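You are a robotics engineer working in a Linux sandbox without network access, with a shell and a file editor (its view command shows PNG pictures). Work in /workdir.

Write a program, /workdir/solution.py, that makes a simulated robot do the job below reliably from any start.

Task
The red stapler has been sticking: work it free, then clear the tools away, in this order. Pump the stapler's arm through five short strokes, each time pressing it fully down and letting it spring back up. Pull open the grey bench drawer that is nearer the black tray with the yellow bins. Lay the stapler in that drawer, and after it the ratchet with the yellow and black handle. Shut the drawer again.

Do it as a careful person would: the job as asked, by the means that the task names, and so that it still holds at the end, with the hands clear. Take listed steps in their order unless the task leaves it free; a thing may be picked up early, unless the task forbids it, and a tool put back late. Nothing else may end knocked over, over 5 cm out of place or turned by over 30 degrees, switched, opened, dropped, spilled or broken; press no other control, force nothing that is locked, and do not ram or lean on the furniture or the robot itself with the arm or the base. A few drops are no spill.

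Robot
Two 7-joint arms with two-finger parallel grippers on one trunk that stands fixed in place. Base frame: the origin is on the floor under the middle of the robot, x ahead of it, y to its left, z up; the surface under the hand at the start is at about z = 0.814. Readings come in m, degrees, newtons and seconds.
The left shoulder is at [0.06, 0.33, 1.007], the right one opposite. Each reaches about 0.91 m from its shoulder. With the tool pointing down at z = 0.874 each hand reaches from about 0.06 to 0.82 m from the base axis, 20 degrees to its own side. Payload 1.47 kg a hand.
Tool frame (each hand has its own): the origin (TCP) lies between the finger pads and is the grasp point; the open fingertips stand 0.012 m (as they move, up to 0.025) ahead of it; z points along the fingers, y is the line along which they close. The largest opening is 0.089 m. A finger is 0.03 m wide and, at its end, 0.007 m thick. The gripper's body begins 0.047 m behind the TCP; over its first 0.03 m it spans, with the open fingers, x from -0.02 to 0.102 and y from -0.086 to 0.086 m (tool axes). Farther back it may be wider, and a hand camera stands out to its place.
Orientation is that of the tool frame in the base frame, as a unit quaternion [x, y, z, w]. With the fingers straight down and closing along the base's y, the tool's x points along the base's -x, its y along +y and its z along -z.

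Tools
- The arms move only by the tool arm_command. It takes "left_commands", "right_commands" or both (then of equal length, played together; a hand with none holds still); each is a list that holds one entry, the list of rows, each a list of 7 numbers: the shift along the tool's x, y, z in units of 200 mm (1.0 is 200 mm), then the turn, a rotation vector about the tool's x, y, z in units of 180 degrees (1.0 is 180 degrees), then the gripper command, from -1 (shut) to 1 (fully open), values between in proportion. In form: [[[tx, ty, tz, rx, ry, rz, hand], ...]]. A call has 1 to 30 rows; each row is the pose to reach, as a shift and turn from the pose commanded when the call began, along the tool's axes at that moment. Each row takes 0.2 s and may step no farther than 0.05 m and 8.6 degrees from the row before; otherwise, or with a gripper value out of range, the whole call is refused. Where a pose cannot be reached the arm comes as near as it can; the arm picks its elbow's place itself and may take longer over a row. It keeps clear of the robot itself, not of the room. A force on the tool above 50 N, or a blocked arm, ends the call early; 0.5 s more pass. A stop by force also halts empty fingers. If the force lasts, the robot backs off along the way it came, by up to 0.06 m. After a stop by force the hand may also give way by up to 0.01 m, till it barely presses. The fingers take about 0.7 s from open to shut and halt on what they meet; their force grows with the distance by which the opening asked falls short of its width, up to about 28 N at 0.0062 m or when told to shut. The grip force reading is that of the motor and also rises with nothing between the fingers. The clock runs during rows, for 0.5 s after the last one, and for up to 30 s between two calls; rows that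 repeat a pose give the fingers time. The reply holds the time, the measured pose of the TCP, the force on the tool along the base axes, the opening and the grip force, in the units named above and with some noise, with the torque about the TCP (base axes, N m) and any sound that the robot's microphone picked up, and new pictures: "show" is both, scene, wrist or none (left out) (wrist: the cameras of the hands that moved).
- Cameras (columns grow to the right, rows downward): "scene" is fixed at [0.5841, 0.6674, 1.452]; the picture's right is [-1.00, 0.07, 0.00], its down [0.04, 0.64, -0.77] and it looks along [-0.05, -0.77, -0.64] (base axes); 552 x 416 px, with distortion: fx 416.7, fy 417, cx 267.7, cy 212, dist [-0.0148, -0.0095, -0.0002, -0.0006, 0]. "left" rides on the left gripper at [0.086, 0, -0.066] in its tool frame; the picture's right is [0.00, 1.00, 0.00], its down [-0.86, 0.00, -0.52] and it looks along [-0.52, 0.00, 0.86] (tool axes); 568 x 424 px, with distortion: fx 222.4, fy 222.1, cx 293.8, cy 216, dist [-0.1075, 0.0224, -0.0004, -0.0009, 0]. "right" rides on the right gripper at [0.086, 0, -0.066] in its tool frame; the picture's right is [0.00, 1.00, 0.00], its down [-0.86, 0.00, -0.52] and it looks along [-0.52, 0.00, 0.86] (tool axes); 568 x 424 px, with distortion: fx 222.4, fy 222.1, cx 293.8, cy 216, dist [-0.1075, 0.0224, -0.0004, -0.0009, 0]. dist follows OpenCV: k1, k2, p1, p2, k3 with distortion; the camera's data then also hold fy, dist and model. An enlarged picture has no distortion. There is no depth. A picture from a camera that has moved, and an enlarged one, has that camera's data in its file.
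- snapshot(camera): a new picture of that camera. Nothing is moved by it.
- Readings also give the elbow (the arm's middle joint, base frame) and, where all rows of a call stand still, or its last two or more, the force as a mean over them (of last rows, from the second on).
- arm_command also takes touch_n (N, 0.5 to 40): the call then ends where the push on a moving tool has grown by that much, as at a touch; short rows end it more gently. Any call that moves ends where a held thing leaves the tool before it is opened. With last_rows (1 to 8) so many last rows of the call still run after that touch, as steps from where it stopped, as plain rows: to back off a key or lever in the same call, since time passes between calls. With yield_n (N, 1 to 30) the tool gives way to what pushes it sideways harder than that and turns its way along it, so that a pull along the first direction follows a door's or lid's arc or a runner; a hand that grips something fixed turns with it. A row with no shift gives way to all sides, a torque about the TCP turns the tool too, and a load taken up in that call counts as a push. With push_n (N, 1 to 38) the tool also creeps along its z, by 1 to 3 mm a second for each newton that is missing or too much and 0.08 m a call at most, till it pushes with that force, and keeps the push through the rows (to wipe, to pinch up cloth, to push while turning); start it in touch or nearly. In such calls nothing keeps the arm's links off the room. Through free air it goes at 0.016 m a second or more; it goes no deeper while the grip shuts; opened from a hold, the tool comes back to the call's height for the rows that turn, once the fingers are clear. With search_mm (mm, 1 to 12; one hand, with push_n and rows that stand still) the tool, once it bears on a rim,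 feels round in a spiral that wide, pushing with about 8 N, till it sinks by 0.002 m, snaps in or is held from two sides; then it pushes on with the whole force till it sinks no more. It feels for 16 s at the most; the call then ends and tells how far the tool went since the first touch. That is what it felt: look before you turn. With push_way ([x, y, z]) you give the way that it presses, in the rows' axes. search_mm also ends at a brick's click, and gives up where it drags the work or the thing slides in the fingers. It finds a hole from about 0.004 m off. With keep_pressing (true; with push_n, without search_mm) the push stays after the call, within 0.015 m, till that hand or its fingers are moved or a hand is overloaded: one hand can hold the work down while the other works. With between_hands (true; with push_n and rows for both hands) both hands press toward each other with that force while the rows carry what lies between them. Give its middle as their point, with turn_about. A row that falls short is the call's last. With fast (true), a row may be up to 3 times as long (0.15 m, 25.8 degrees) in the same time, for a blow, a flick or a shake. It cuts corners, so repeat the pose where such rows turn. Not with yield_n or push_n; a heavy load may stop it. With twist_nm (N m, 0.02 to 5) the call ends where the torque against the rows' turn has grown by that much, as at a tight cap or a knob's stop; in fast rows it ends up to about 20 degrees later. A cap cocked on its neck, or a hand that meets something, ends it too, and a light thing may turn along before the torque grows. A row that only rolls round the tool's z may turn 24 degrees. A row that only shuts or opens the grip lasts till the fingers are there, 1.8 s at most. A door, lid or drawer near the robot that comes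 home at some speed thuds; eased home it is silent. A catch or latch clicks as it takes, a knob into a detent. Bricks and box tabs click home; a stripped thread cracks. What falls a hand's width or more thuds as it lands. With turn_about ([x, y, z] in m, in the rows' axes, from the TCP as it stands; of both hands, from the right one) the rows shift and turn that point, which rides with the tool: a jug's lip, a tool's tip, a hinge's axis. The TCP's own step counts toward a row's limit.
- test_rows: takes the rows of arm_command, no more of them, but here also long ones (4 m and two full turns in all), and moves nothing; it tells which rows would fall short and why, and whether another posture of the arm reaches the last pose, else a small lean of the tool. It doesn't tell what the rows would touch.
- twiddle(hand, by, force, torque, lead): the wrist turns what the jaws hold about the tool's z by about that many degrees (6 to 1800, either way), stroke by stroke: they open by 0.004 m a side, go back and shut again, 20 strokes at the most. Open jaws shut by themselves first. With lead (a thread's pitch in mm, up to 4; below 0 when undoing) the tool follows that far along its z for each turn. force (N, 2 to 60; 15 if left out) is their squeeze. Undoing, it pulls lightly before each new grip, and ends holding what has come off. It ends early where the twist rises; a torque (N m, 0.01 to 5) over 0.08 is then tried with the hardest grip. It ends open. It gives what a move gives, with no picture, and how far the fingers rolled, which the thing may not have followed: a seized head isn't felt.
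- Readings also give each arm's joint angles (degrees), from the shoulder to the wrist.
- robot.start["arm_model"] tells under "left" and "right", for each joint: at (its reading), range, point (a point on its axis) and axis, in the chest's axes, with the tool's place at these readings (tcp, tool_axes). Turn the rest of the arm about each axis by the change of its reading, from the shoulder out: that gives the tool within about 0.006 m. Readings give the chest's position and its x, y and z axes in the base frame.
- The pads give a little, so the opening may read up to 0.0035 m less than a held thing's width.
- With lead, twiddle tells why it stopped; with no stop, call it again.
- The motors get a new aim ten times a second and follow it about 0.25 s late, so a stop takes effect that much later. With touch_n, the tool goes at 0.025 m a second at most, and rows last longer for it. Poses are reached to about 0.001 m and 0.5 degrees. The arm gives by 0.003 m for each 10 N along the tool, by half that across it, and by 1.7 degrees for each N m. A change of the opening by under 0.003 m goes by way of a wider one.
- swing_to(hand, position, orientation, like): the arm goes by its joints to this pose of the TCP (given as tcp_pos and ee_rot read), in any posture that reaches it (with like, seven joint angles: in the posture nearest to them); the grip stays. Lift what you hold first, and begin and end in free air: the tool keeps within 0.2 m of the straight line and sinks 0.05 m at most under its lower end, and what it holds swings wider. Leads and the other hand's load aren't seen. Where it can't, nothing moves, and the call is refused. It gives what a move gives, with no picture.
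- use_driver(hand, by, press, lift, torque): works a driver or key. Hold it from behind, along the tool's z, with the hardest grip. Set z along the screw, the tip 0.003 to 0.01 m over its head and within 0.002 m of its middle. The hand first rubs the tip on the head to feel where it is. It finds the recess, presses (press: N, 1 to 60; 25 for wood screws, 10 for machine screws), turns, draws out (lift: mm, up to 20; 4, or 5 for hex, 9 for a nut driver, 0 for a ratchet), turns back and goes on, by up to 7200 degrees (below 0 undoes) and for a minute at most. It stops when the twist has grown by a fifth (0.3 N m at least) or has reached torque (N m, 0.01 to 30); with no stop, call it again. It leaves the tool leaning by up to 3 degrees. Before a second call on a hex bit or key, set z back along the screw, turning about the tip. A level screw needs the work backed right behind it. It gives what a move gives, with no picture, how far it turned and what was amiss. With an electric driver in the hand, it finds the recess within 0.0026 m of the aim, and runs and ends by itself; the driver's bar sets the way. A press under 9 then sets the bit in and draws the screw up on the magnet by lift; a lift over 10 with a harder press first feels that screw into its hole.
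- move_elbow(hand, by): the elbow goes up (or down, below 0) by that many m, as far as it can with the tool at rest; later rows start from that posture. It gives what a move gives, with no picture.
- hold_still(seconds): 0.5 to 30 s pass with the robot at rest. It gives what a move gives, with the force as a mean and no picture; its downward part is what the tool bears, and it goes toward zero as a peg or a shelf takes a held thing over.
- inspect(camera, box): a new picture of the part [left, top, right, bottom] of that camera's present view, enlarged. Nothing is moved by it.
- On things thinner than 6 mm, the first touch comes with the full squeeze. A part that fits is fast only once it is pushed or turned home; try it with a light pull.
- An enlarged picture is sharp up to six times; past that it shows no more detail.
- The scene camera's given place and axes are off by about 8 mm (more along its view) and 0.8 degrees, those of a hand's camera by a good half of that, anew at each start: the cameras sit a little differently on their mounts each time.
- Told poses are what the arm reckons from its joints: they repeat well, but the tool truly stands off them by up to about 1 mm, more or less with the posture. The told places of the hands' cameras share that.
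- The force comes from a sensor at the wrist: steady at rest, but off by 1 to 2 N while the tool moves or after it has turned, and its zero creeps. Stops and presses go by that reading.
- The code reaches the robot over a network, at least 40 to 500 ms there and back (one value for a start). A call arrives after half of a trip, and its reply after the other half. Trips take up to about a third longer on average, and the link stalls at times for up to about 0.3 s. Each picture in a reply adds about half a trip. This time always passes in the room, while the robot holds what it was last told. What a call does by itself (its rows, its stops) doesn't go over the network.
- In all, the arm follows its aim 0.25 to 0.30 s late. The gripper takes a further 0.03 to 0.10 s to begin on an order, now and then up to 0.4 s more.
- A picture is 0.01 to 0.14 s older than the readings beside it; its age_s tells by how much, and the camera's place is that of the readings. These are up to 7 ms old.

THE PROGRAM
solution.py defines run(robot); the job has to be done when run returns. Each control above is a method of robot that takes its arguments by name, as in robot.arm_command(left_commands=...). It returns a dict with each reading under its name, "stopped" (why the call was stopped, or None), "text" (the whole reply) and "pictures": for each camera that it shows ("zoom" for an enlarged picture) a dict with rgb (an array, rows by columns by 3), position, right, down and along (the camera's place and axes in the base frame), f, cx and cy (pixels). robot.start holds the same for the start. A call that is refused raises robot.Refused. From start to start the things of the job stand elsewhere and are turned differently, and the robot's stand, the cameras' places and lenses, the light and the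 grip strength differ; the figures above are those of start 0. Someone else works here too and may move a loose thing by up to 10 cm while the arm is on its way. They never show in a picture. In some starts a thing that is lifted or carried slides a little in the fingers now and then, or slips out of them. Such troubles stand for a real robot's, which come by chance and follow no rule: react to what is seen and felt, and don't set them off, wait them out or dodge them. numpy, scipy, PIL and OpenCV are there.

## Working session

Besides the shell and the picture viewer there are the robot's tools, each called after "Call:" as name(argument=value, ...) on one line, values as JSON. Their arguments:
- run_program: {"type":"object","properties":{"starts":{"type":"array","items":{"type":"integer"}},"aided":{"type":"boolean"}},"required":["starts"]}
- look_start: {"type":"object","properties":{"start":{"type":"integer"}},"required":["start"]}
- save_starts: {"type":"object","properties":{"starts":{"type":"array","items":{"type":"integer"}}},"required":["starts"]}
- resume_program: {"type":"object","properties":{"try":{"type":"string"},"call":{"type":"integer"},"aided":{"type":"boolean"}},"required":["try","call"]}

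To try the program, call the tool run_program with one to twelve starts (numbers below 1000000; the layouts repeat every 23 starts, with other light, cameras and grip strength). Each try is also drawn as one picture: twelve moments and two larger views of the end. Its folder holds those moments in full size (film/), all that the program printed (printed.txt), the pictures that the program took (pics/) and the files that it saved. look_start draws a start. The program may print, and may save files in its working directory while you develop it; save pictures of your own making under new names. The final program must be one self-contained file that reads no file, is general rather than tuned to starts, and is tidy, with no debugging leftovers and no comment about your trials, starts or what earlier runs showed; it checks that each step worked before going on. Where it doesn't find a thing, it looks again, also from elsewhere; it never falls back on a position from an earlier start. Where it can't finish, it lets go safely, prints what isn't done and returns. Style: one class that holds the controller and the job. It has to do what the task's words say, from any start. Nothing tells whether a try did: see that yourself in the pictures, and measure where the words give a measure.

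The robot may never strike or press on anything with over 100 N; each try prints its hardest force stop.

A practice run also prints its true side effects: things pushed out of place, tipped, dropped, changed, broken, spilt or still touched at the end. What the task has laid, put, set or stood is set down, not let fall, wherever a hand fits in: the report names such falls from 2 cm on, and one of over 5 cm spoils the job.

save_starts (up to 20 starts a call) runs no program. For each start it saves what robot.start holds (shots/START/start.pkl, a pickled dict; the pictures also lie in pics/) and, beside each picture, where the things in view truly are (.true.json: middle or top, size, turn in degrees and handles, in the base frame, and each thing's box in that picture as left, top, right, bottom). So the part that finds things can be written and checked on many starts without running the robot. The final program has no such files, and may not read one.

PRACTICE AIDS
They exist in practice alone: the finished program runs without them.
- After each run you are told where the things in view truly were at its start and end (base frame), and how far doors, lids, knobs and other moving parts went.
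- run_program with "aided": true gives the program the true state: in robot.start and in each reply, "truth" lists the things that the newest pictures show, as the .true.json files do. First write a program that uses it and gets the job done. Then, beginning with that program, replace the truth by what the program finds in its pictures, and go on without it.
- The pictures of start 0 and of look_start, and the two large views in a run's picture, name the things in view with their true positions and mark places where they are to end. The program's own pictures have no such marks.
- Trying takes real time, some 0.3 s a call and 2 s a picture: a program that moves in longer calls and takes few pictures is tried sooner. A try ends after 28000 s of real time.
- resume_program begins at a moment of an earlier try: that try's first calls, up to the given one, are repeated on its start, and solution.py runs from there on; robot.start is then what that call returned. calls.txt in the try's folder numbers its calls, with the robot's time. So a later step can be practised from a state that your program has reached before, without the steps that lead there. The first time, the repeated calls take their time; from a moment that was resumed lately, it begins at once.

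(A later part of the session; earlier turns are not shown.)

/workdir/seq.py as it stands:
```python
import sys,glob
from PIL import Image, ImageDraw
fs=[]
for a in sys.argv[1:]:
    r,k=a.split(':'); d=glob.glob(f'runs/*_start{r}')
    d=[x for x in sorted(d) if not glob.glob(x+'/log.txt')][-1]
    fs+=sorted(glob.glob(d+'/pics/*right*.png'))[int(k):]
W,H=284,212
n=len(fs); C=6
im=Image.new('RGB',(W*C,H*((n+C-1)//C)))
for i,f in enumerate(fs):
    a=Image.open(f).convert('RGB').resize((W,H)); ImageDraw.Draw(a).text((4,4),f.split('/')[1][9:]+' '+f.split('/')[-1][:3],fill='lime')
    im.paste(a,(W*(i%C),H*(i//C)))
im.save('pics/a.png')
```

```bash
cd /workdir && sed -n 1,420p solution.py
```

```text
"""Pump the red stapler five times, then shut it and the ratchet away in the bench drawer.

Things on the bench are given in the bench frame: its origin is on the floor under the middle
of the shut drawer's handle, u runs along the front edge away from the yellow bins, n points
out of the bench and z up. The frame itself, like the tools, is found with a hand camera.
"""
import itertools
from collections import Counter, namedtuple

import cv2
import numpy as np
from scipy import ndimage
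from scipy.optimize import least_squares
from scipy.spatial.transform import Rotation

X, Y, UP = np.eye(3)

# The robot (m, radians). Seen from the front of the bench, the tools lie to the right of the drawer.
TOOL_HAND, OTHER_HAND = "right", "left"
UPPER_ARM, FOREARM = 0.2977, 0.3512
UPPER_CRANK, FORE_CRANK = np.radians([10.16, 12.75])
WRIST_OFFSET, TOOL_LENGTH, FULL_OPENING = 0.076, 0.247, 0.089
HAND_CAMERA = np.array([0.086, 0.0, -0.066])
HOVER = 0.07
ROBOT_PLATE, COLUMN_RADIUS = np.array([[-0.12, -0.456, 0.68], [0.176, 0.456, 0.745]]), 0.14

# The bench and its fittings (bench frame); boxes are [low corner, high corner].
TOP_Z, FRONT_N = 0.826, -0.047
TRAVEL_Z, SWING_Z = TOP_Z + 0.10, TOP_Z + 0.21
MAT_FRONT, MAT_BACK, MAT_SIDE = -0.068, -0.761, -0.471
SCALE = np.array([[-0.116, -0.354, TOP_Z], [0.184, -0.084, 0.900]])
LANE = -0.18  # where a tool can pass the scale and leave the bench top over the open drawer
FITTINGS = [
    SCALE,
    [[-0.84, -0.40, TOP_Z], [-0.527, -0.13, 0.941]],   # yellow bins
    [[0.20, -0.38, TOP_Z], [0.42, -0.07, 0.96]],       # blue bin
    [[-1.10, -0.80, TOP_Z], [-0.86, -0.62, 1.19]],     # tablet stand
]
CARCASS = [
    [[-1.10, -0.79, 0.754], [1.20, FRONT_N, TOP_Z]],
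    [[-1.10, -0.79, 0.0], [-0.25, FRONT_N, 0.76]],
    [[0.25, -0.79, 0.0], [1.20, -0.035, 0.76]],
]

# The drawer, as it stands when shut.
HANDLE_Z, HANDLE_THICK, HANDLE_OPENING = 0.700, 0.012, 0.032
PANEL_OUT, PANEL_IN, PANEL_HALF, RIM_Z = -0.037, -0.056, 0.245, 0.745
FLOOR_Z, FLOOR_HALF, NEARLY_SHUT, WIDE_OPEN = 0.649, 0.227, 0.008, 0.348
MAP_CORNER, MAP_CELL = np.array([-0.24, -0.18]), 0.002

Pose = namedtuple("Pose", "p R")

# A tool's own frame has x along it (to the stapler's nose, to the ratchet's head) and z up from
# what it lies on. Its grips are places along x, the nearest to its centre of mass first.
Kind = namedtuple("Kind", "name size grip_width grip_height grips")
STAPLER = Kind("stapler", (0.150, 0.038, 0.058), 0.038, 0.022, (-0.006, 0.007, -0.019, 0.02, -0.032))
RATCHET = Kind("ratchet", (0.200, 0.034, 0.032), 0.016, 0.016, (0.037,))
HEAD, COLLAR, COLLAR_WIDTH = 0.083, -0.009, 0.022  # the collar is the yellow band where the ratchet's handle begins

# Cross-sections of the stapler's red cap (x, half width, bottom, top), and the spot on it to press.
CAP = [(-0.0719, 0.0116, 0.0277, 0.0389), (-0.0670, 0.0170, 0.0271, 0.0409), (-0.0302, 0.0175, 0.0270, 0.0525),
       (0.0049, 0.0190, 0.0345, 0.0569), (0.0398, 0.0176, 0.0389, 0.0585), (0.0614, 0.0160, 0.0431, 0.0572),
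       (0.0679, 0.0082, 0.0439, 0.0546)]
HINGE, FULL_DIP = np.array([-0.06, 0.0, 0.024]), np.radians(9)
PRESS_SPOT, STROKE, STROKES = np.array([0.041, 0.0, 0.057]), 0.015, 5
STOP_FORCE = 9  # N, well over what the arm's spring pushes back with
SIDE_GRIPS = (0.049, 0.044, 0.039, 0.034)  # openings for a stapler on its side, from its middle to its hinge

# Where a tool lies: its middle over the surface under it (bench frame), its heading, its roll about x,
# how far the stapler's arm is down, and how steeply the ratchet slopes down to its head.
Place = namedtuple("Place", "p yaw roll dip pitch", defaults=(0.0, 0.0, 0.0))

# A pose of the hand in a tool's own frame, with the opening that the fingers come with.
Grip = namedtuple("Grip", "p R opening")


def dot(a, b):
    return np.einsum("...i,...i", a, b)


def unit(v):
    return v / np.maximum(np.sqrt(dot(v, v)), 1e-9)[..., None]


def turn(axis, angle):
    """Rotation matrices about an axis, for one angle or for many (radians)."""
    vectors = np.asarray(angle, float)[..., None] * axis
    return Rotation.from_rotvec(vectors.reshape(-1, 3)).as_matrix().reshape(vectors.shape + (3,))


def wrap(angle):
    return (angle + np.pi) % (2 * np.pi) - np.pi


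def combos(*values):
    """Every combination of the given values, as one array for each argument."""
    return np.array(list(itertools.product(*values)), float).T


def box_distance(points, box):
    """Signed distance from points to an upright box."""
    beyond = np.array([np.abs(values - (low + high) / 2) - (high - low) / 2
                       for values, low, high in zip(np.moveaxis(points, -1, 0), *box)])
    return np.linalg.norm(np.maximum(beyond, 0), axis=0) + np.minimum(beyond.max(axis=0), 0)


def size_as_it_lies(kind, roll):
    length, width, height = kind.size
    return np.array([length, height, width] if roll else kind.size)


def box_points(kind, roll):
    """Points along the long edges of the box round a tool, in its own frame."""
    return combos(np.linspace(-0.5, 0.5, 7), (-0.5, 0.5), (0, 1)).T * size_as_it_lies(kind, roll)


def placed(points, place):
    """Points of a tool's own frame in the bench frame, for one place or for many."""
    return place.p[..., None, :] + points @ turn(UP, -np.asarray(place.yaw))


def in_drawer(place):
    return place.p[2] < FLOOR_Z + 0.15


def apart(a, b):
    """How far a tool has moved between two places; infinite if it has rolled or the first is unknown."""
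    if a is None or a.roll != b.roll:
        return np.inf
    return np.linalg.norm(a.p - b.p) + 0.04 * abs(wrap(a.yaw - b.yaw))


class Job:
    """The robot's controller and the job that it does."""

    class Trouble(Exception):
        """A step did not work out."""

    def __init__(self, robot):
        self.robot = robot
        self.state = dict(robot.start)
        chest = np.array(robot.start["chest position"])
        self.arms = robot.start["arm_model"]
        self.shoulder = {hand: chest + arm["point"][0] for hand, arm in self.arms.items()}
        self.opening = {hand: FULL_OPENING for hand in self.arms}
        self.mount = {hand: np.zeros(6) for hand in self.arms}
        self.bench = None
        self.drawer = 0.0
        self.pull = None
        self.handle_bias = {}
        self.floor_map = None
        self.places = {}
        self.trust = {}
        self.lost_heading = {}
        self.hidden_at = None
        self.lifts = Counter()
        self.misses = 0
        self.strokes = 0

    # ------------------------------------------------------------------ frames and reach

    def to_bench(self, points):
        return (np.asarray(points, float) - self.bench.p) @ self.bench.R

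    def to_base(self, points):
        return np.asarray(points, float) @ self.bench.R.T + self.bench.p

    def posture(self, hand, poses):
        """Elbow-up postures for tool poses: joint angles, spare reach, elbow and wrist places."""
        shoulder = self.shoulder[hand]
        p, R = poses.p.reshape(-1, 1, 3), poses.R.reshape(-1, 1, 3, 3)
        z = R[..., 2]
        roll = np.radians(np.arange(-164, 165, 8.0))[None]
        offset = np.cos(roll)[..., None] * R[..., 0] - np.sin(roll)[..., None] * R[..., 1]
        wrist = p - TOOL_LENGTH * z - WRIST_OFFSET * offset - shoulder
        span = np.sqrt(dot(wrist, wrist))
        out = unit(wrist * [1, 1, 0])

        def corner(beside, opposite):
            return np.arccos(np.clip((beside**2 + span**2 - opposite**2) / (2 * beside * span), -1, 1))

        def leaning(angle):
            return np.sin(angle)[..., None] * out + np.cos(angle)[..., None] * UP

        slope = np.arccos(wrist[..., 2] / span)
        upper = slope - corner(UPPER_ARM, FOREARM)
        fore = slope + corner(FOREARM, UPPER_ARM) + FORE_CRANK
        fore_axis, hinge, side = leaning(fore), np.cross(offset, z), np.cross(UP, out)
        twist = np.arctan2(dot(np.cross(side, hinge), fore_axis), dot(side, hinge))
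        misfit = np.abs(np.arctan2(dot(fore_axis, hinge), dot(fore_axis, offset)))
        best = np.arange(len(span)), np.argmin(misfit + 0.05 * np.abs(twist), axis=1)
        joints = np.degrees(np.stack(np.broadcast_arrays(
            np.arctan2(out[..., 1], out[..., 0]), upper - UPPER_CRANK, 0.0, fore - upper + UPPER_CRANK,
            twist, np.arccos(np.clip(dot(fore_axis, z), -1, 1)), roll), axis=-1)[best])
        sound = ((misfit[best] < 0.17) & (joints[:, 3] < 160) & (np.abs(joints[:, 4]) < 150)
                 & (joints[:, 5] > 10) & (np.linalg.norm(wrist[best][:, :2], axis=1) > 0.12))
        joints[:, ::2] *= np.sign(self.arms[hand]["axis"][0][2])
        spare = np.where(sound, UPPER_ARM + FOREARM - span[best], -1.0)
        return joints, spare, shoulder + UPPER_ARM * leaning(upper)[best], shoulder + wrist[best]

    @staticmethod
    def tip_ahead(opening):
        """How far the fingertips stand ahead of the TCP at an opening."""
        return 0.025 - 0.013 * (opening / FULL_OPENING) ** 3

    def hand_balls(self, opening):
        """Balls (x, y, z, radius) in the tool frame that cover the hand; the fingers' twelve come first."""
        tip, half = self.tip_ahead(opening), opening / 2
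        fourfold = [(0.013, half + 0.0035, tip - 0.0035, 0.0035), (0.010, half + 0.007, tip - 0.017, 0.007),
                    (0.006, half + 0.008, tip - 0.045, 0.011), (0.014, 0.042, -0.057, 0.011),
                    (0.006, 0.026 + 0.92 * half, tip - 0.056 - 0.1 * half, 0.011),
                    (0.006, 0.044 + 0.83 * half, tip - 0.066 - 0.2 * half, 0.009)]
        twofold = [(0, 0.016, -0.073, 0.030), (0, 0.022, -0.115, 0.036)]
        single = [(-0.040, 0, -0.100, 0.028), (0.092, 0, -0.082, 0.023), (0.060, 0, -0.105, 0.012),
                  (0, 0, -0.165, 0.054), (0, 0, -0.220, 0.044), (0, 0, -0.265, 0.046)]
        return np.array([(a * x, b * y, z, r) for x, y, z, r in fourfold for a in (-1, 1) for b in (-1, 1)]
                        + [(x, b * y, z, r) for x, y, z, r in twofold for b in (-1, 1)] + single)

    @staticmethod
    def drawer_walls(out):
        return [[[-PANEL_HALF, out + PANEL_IN, 0.62], [PANEL_HALF, out + PANEL_OUT, RIM_Z]],
                [[-FLOOR_HALF - 0.01, -0.5, 0.62], [-FLOOR_HALF, out + PANEL_IN, RIM_Z - 0.005]],
                [[FLOOR_HALF, -0.5, 0.62], [FLOOR_HALF + 0.01, out + PANEL_IN, RIM_Z - 0.005]]]

    def clearance(self, points, drawer):
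        """Distances from bench points to the robot's plate, the drawer and all that is fixed but the bench top."""
        gaps = box_distance(self.to_base(points), ROBOT_PLATE)
        for box in FITTINGS + CARCASS[1:] + self.drawer_walls(drawer):
            gaps = np.minimum(gaps, box_distance(points, box))
        return gaps

    def distance_to(self, kind, points):
        place = self.places[kind]
        size = size_as_it_lies(kind, place.roll)
        return box_distance((points - place.p) @ (turn(UP, place.yaw) @ turn(Y, place.pitch)),
                            [size * [-0.5, -0.5, 0], size * [0.5, 0.5, 0.95]])

    def assess(self, hand, poses, opening, drawer=None, touching=None, holding=None):
        """For tool poses: joint angles, spare reach, and the room between the arm and what is around it."""
        joints, spare, elbow, wrist = self.posture(hand, poses)
        balls = self.hand_balls(opening)
        centres = poses.p.reshape(-1, 1, 3) + balls[:, :3] @ poses.R.reshape(-1, 3, 3).transpose(0, 2, 1)
        forearm = wrist[:, None] + np.linspace(0, 1, 4)[:, None] * (elbow - wrist)[:, None]
        centres = self.to_bench(np.concatenate([centres, forearm], axis=1))
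        finger = np.arange(centres.shape[1]) < 12
        gaps = np.minimum(self.clearance(centres, self.drawer if drawer is None else drawer),
                          box_distance(centres, CARCASS[0]) + 0.03 * (finger & (centres[..., 2] > TOP_Z)))
        for other in self.arms.keys() - {hand}:
            beside = centres - self.to_bench(self.shoulder[other])
            gaps = np.minimum(gaps, np.hypot(beside[..., 0], beside[..., 1]) - COLUMN_RADIUS)
        for kind in self.places.keys() - {holding}:
            gaps = np.minimum(gaps, self.distance_to(kind, centres) + 0.06 * finger * (kind is touching))
        return joints, spare, (gaps - np.r_[balls[:, 3], 0.075, 0.075, 0.075, 0.06]).min(1)

    def hand_at(self, place, grip, lift=0.0):
        """The hand's pose for a grip on a tool at one place, or at many."""
        p = placed(np.asarray(grip.p)[..., None, :], place)[..., 0, :]
        return Pose(self.to_base(p + lift * UP), self.bench.R @ turn(UP, place.yaw) @ grip.R)

    # ------------------------------------------------------------------ moving

    def call(self, control, **arguments):
        reply = getattr(self.robot, control)(**arguments)
        self.state.update(reply)
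        return reply

    def pose(self, hand):
        return Pose(np.array(self.state[hand + "_tcp_pos"], float),
                    Rotation.from_quat(self.state[hand + "_ee_rot"]).as_matrix())

    def width(self, hand):
        return self.state[hand + "_grip_width"]

    def force(self, hand):
        return np.array(self.state[hand + "_force"], float)

    def follow(self, hand, poses, **options):
        """Send tool poses as rows, one each, till they are done or a call is stopped."""
        grip = float(np.clip(2 * self.opening[hand] / FULL_OPENING - 1, -1, 1))
        poses = list(poses)
        while True:
            here = self.pose(hand)
            poses = self.line(here, poses[0], 0.045)[:-1][:20] + poses
            rows = [[*((pose.p - here.p) @ here.R / 0.2).tolist(),
                     *(Rotation.from_matrix(here.R.T @ pose.R).as_rotvec() / np.pi).tolist(), grip]
                    for pose in poses[:30]]
            rows = list(itertools.takewhile(lambda row: np.linalg.norm(row[3:6]) < 0.9, rows))
            reply = self.call("arm_command", **{hand + "_commands": [rows]}, **options)
            poses = poses[len(rows):]
            if reply["stopped"] or not poses:
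                return reply

    @staticmethod
    def line(start, end, step):
        """Evenly spaced poses after start, up to end."""
        swivel = Rotation.from_matrix(end.R @ start.R.T).as_rotvec()
        count = int(max(np.linalg.norm(end.p - start.p) / step, np.linalg.norm(swivel) / np.radians(8))) + 1
        return [Pose(start.p + part * (end.p - start.p), turn(swivel, part) @ start.R)
                for part in np.arange(1, count + 1) / count]

    def move(self, hand, goal, step=0.03, **options):
        return self.follow(hand, self.line(self.pose(hand), goal, step), **options)

    def shift(self, hand, by, step=0.03, **options):
        here = self.pose(hand)
        return self.move(hand, Pose(here.p + by, here.R), step, **options)

    def set_fingers(self, hand, opening):
        self.opening[hand] = opening
        return self.follow(hand, [self.pose(hand)] * 2)

    def is_at(self, hand, goal, within=0.006):
        here = self.pose(hand)
        return (np.linalg.norm(here.p - goal.p) < within
                and Rotation.from_matrix(here.R @ goal.R.T).magnitude() < np.radians(3))

    def passable(self, hand, poses):
        """Whether the arm can run through these poses in one posture, clear of what is around it."""
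        joints, spare, room = self.assess(hand, Pose(*map(np.array, zip(*poses))), self.opening[hand])
        joints = np.vstack([self.state[hand + "_joint angles"], joints])
        return (spare.min() > -0.002 and room.min() > min(0.012, room[0], room[-1]) - 0.002
                and np.abs(np.diff(joints, axis=0)).max() < 60)

    def aloft(self, hand, pose, height):
        """The pose raised to a height, and drawn in toward the shoulder as far as reach asks."""
        inward = unit((self.shoulder[hand] - pose.p) * [1, 1, 0])
        places = pose.p + max(height - pose.p[2], 0) * UP + np.arange(0, 0.2, 0.01)[:, None] * inward
        return Pose(places[np.argmax(self.posture(hand, Pose(places, pose.R))[1] > 0.002)], pose.R)

    def swing_over(self, hand, goal):
        """Take the empty hand to a pose by a high swing, which also sets the elbow upright."""
        here = self.pose(hand)
        if here.p[2] < SWING_Z:
            self.move(hand, self.aloft(hand, here, TRAVEL_Z))
            self.move(hand, self.aloft(hand, here, SWING_Z))
        above = self.aloft(hand, goal, SWING_Z)
        self.call("swing_to", hand=hand, position=above.p.tolist(), like=self.posture(hand, above)[0][0].tolist(),
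                  orientation=Rotation.from_matrix(above.R).as_quat().tolist())
        if goal.p[2] < SWING_Z:
            self.move(hand, self.aloft(hand, goal, TRAVEL_Z))
            self.move(hand, goal)

    def travel(self, hand, goal):
        """Take the empty hand to a pose: straight over the tools where it can, else by a high swing."""
        here = self.pose(hand)
        low = TRAVEL_Z if np.linalg.norm((goal.p - here.p)[:2]) > 0.04 else 0.0
        corners = [here, self.aloft(hand, here, low), self.aloft(hand, goal, low), goal]
        poses = [pose for a, b in zip(corners, corners[1:]) for pose in self.line(a, b, 0.035)]
        if self.bench is not None and self.passable(hand, poses):
            self.follow(hand, poses)
        if not self.is_at(hand, goal, 0.012):
            self.swing_over(hand, goal)
        if not self.is_at(hand, goal) and not self.state["stopped"]:
            self.move(hand, goal)
        if not self.is_at(hand, goal, 0.012):
            raise self.Trouble(f"the {hand} hand did not get where it was sent")

    def park(self, hand):
        side = np.sign(self.shoulder[hand][1])
        self.travel(hand, Pose(self.shoulder[hand] + [0.27, 0.19 * side, 0.10],
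                               turn(UP, 0.6 * side) @ turn(X, np.pi)))

    # ------------------------------------------------------------------ pictures

    @staticmethod
    def camera_pose(target, distance, heading, slant, roll):
        """Tool poses that put a point in the part of the hand camera's view that the fingers leave free."""
        sight = turn(UP, heading) @ turn(Y, -slant) @ turn(UP, roll) @ turn(X, np.pi)
        R = sight @ turn(Y, np.radians(17))
        return Pose(target - np.asarray(distance)[..., None] * sight[..., 2] - R @ HAND_CAMERA, R)

    def look_at(self, hand, target, distance, slant=0.0, roll=0.0, veer=0.0):
        """Take a picture of a bench point from as near to the asked view (degrees) as the arm allows."""
        target = self.to_base(target)
        away = target - self.shoulder[hand]
        slants, rolls, veers, ranges = combos(range(-20, 61, 5), range(-90, 91, 15), (0, veer / 2, veer),
                                              distance * np.array([0.85, 1, 1.2, 1.5]))
        poses = self.camera_pose(target, ranges, np.arctan2(away[1], away[0]) + np.radians(veers),
                                 np.radians(slants), np.radians(rolls))
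        _, spare, room = self.assess(hand, poses, FULL_OPENING)
        cost = (np.abs(slants - slant) + 0.4 * np.abs(rolls - roll) + 0.4 * np.abs(veers - veer)
                + 60 * np.abs(ranges / distance - 1))
        cost[(spare < 0.01) | (room < 0.03) | (poses.p[:, 2] < TRAVEL_Z)] = np.inf
        if np.isinf(cost.min()):
            raise self.Trouble("no place to look from")
        self.travel(hand, Pose(poses.p[cost.argmin()], poses.R[cost.argmin()]))
        if self.opening[hand] < FULL_OPENING:
            self.set_fingers(hand, FULL_OPENING)
        return self.picture(hand)

    def picture(self, hand):
        """A hand camera's picture, with the ray of each pixel and a mask of what the hand leaves in view."""
        view = dict(self.call("snapshot", camera=hand)["pictures"][hand], hand=hand)
        rows, columns = np.indices(view["rgb"].shape[:2])
        pixels = np.stack([columns, rows], axis=-1).astype(np.float32)
        lens = np.array([[view["f"], 0, view["cx"]], [0, view.get("fy", view["f"]), view["cy"]], [0, 0, 1]])
        flat = cv2.undistortPoints(pixels.reshape(-1, 1, 2), lens, np.array(view.get("dist", np.zeros(5)), float))
        view["rays"] = np.dstack([flat.reshape(pixels.shape), np.ones(rows.shape)])

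        tool, half, tip = self.pose(hand), self.width(hand) / 2, self.tip_ahead(self.width(hand))
        finger = [(x, half + y, tip + z) for x in (-0.017, 0.017)
                  for y, z in ((-0.002, 0.002), (0.011, 0.002), (0.022, -0.047), (-0.002, -0.047))]
        palm = [(0.016, y, z) for y, z in ((half, tip - 0.045), (half + 0.022, tip - 0.045), (0.078, -0.046),
                                           (0.078, -0.07), (0, -0.07), (0, -0.04))]
        hidden = np.zeros(rows.shape, np.uint8)
        for part, side in itertools.product((finger, palm), (1, -1)):
            corners = self.project(view, tool.p + (np.array(part) * [1, side, 1]) @ tool.R.T)
            cv2.fillConvexPoly(hidden, cv2.convexHull(corners.astype(np.int32)), 1)
        view["free"] = hidden == 0
        return view

    def camera(self, view):
        """Where the camera stood for a picture, corrected by what is known of its mount."""
        axes = np.column_stack([view["right"], view["down"], view["along"]])
        error = self.mount[view["hand"]]
        return Pose(view["position"] + axes @ error[:3], axes @ turn(error[3:], 1.0))

    def project(self, view, points):
        """The pixels (column, row) at which base-frame points show."""
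        camera = self.camera(view)
```

```bash
cd /workdir && ls -d runs/046* && for s in 400 401 402 403 404 406 407 411; do d=$(ls -d runs/046*_start$s); echo "== $s"; ls $d/pics/*.png | wc -l; wc -l < $d/calls.txt; done; d=$(ls -d runs/046*_start401); sed -n 1,200p $d/calls.txt | cut -c1-140 | tail -70
```

```text
runs/046_start400
runs/046_start401
runs/046_start402
runs/046_start403
runs/046_start404
runs/046_start405
runs/046_start406
runs/046_start407
runs/046_start408
runs/046_start409
runs/046_start410
runs/046_start411
== 400
30
127
== 401
30
125
== 402
32
127
== 403
28
114
== 404
30
127
== 406
30
124
== 407
30
126
== 411
32
148
56 97.3 s arm_command
57 97.5 s snapshot
58 103.7 s arm_command
59 106.7 s swing_to
60 109.1 s arm_command
61 110.0 s arm_command
62 111.5 s arm_command
63 111.7 s snapshot
64 114.8 s arm_command
65 115.0 s snapshot
66 119.2 s arm_command
67 119.4 s snapshot
68 123.0 s arm_command
69 125.2 s arm_command
70 125.4 s snapshot
71 129.2 s arm_command
72 130.7 s arm_command
73 130.9 s snapshot
74 137.9 s arm_command
75 140.0 s arm_command
76 143.5 s arm_command
77 147.7 s arm_command
78 150.5 s arm_command
79 151.9 s arm_command
80 153.3 s arm_command
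81 154.8 s arm_command
82 157.5 s arm_command
83 161.1 s arm_command
84 162.6 s arm_command
85 162.8 s snapshot
86 167.7 s arm_command
87 167.9 s snapshot
88 170.2 s arm_command
89 172.5 s arm_command
90 172.7 s snapshot
91 176.7 s arm_command
92 178.2 s arm_command
93 178.4 s snapshot
94 185.3 s arm_command
95 186.6 s arm_command
96 191.9 s arm_command
97 194.6 s arm_command
98 198.1 s arm_command
99 199.5 s arm_command
100 200.8 s arm_command
101 204.3 s arm_command
102 208.7 s arm_command
103 210.2 s arm_command
104 210.4 s snapshot
105 212.0 s arm_command
106 213.8 s arm_command
107 214.7 s arm_command
108 216.0 s arm_command
109 217.5 s swing_to
110 219.0 s arm_command
111 221.1 s arm_command
112 222.4 s arm_command
113 222.6 s snapshot
114 223.7 s arm_command
115 226.2 s arm_command
116 227.5 s arm_command
117 233.6 s arm_command
118 238.8 s arm_command
119 241.4 s arm_command
120 242.7 s arm_command
121 244.2 s arm_command
122 245.5 s arm_command
123 245.7 s snapshot
124 247.2 s arm_command
125 253.3 s arm_command
```

```bash
cd /workdir && python3 seq.py 401:8 411:8 && echo ok
```

```text
ok
```

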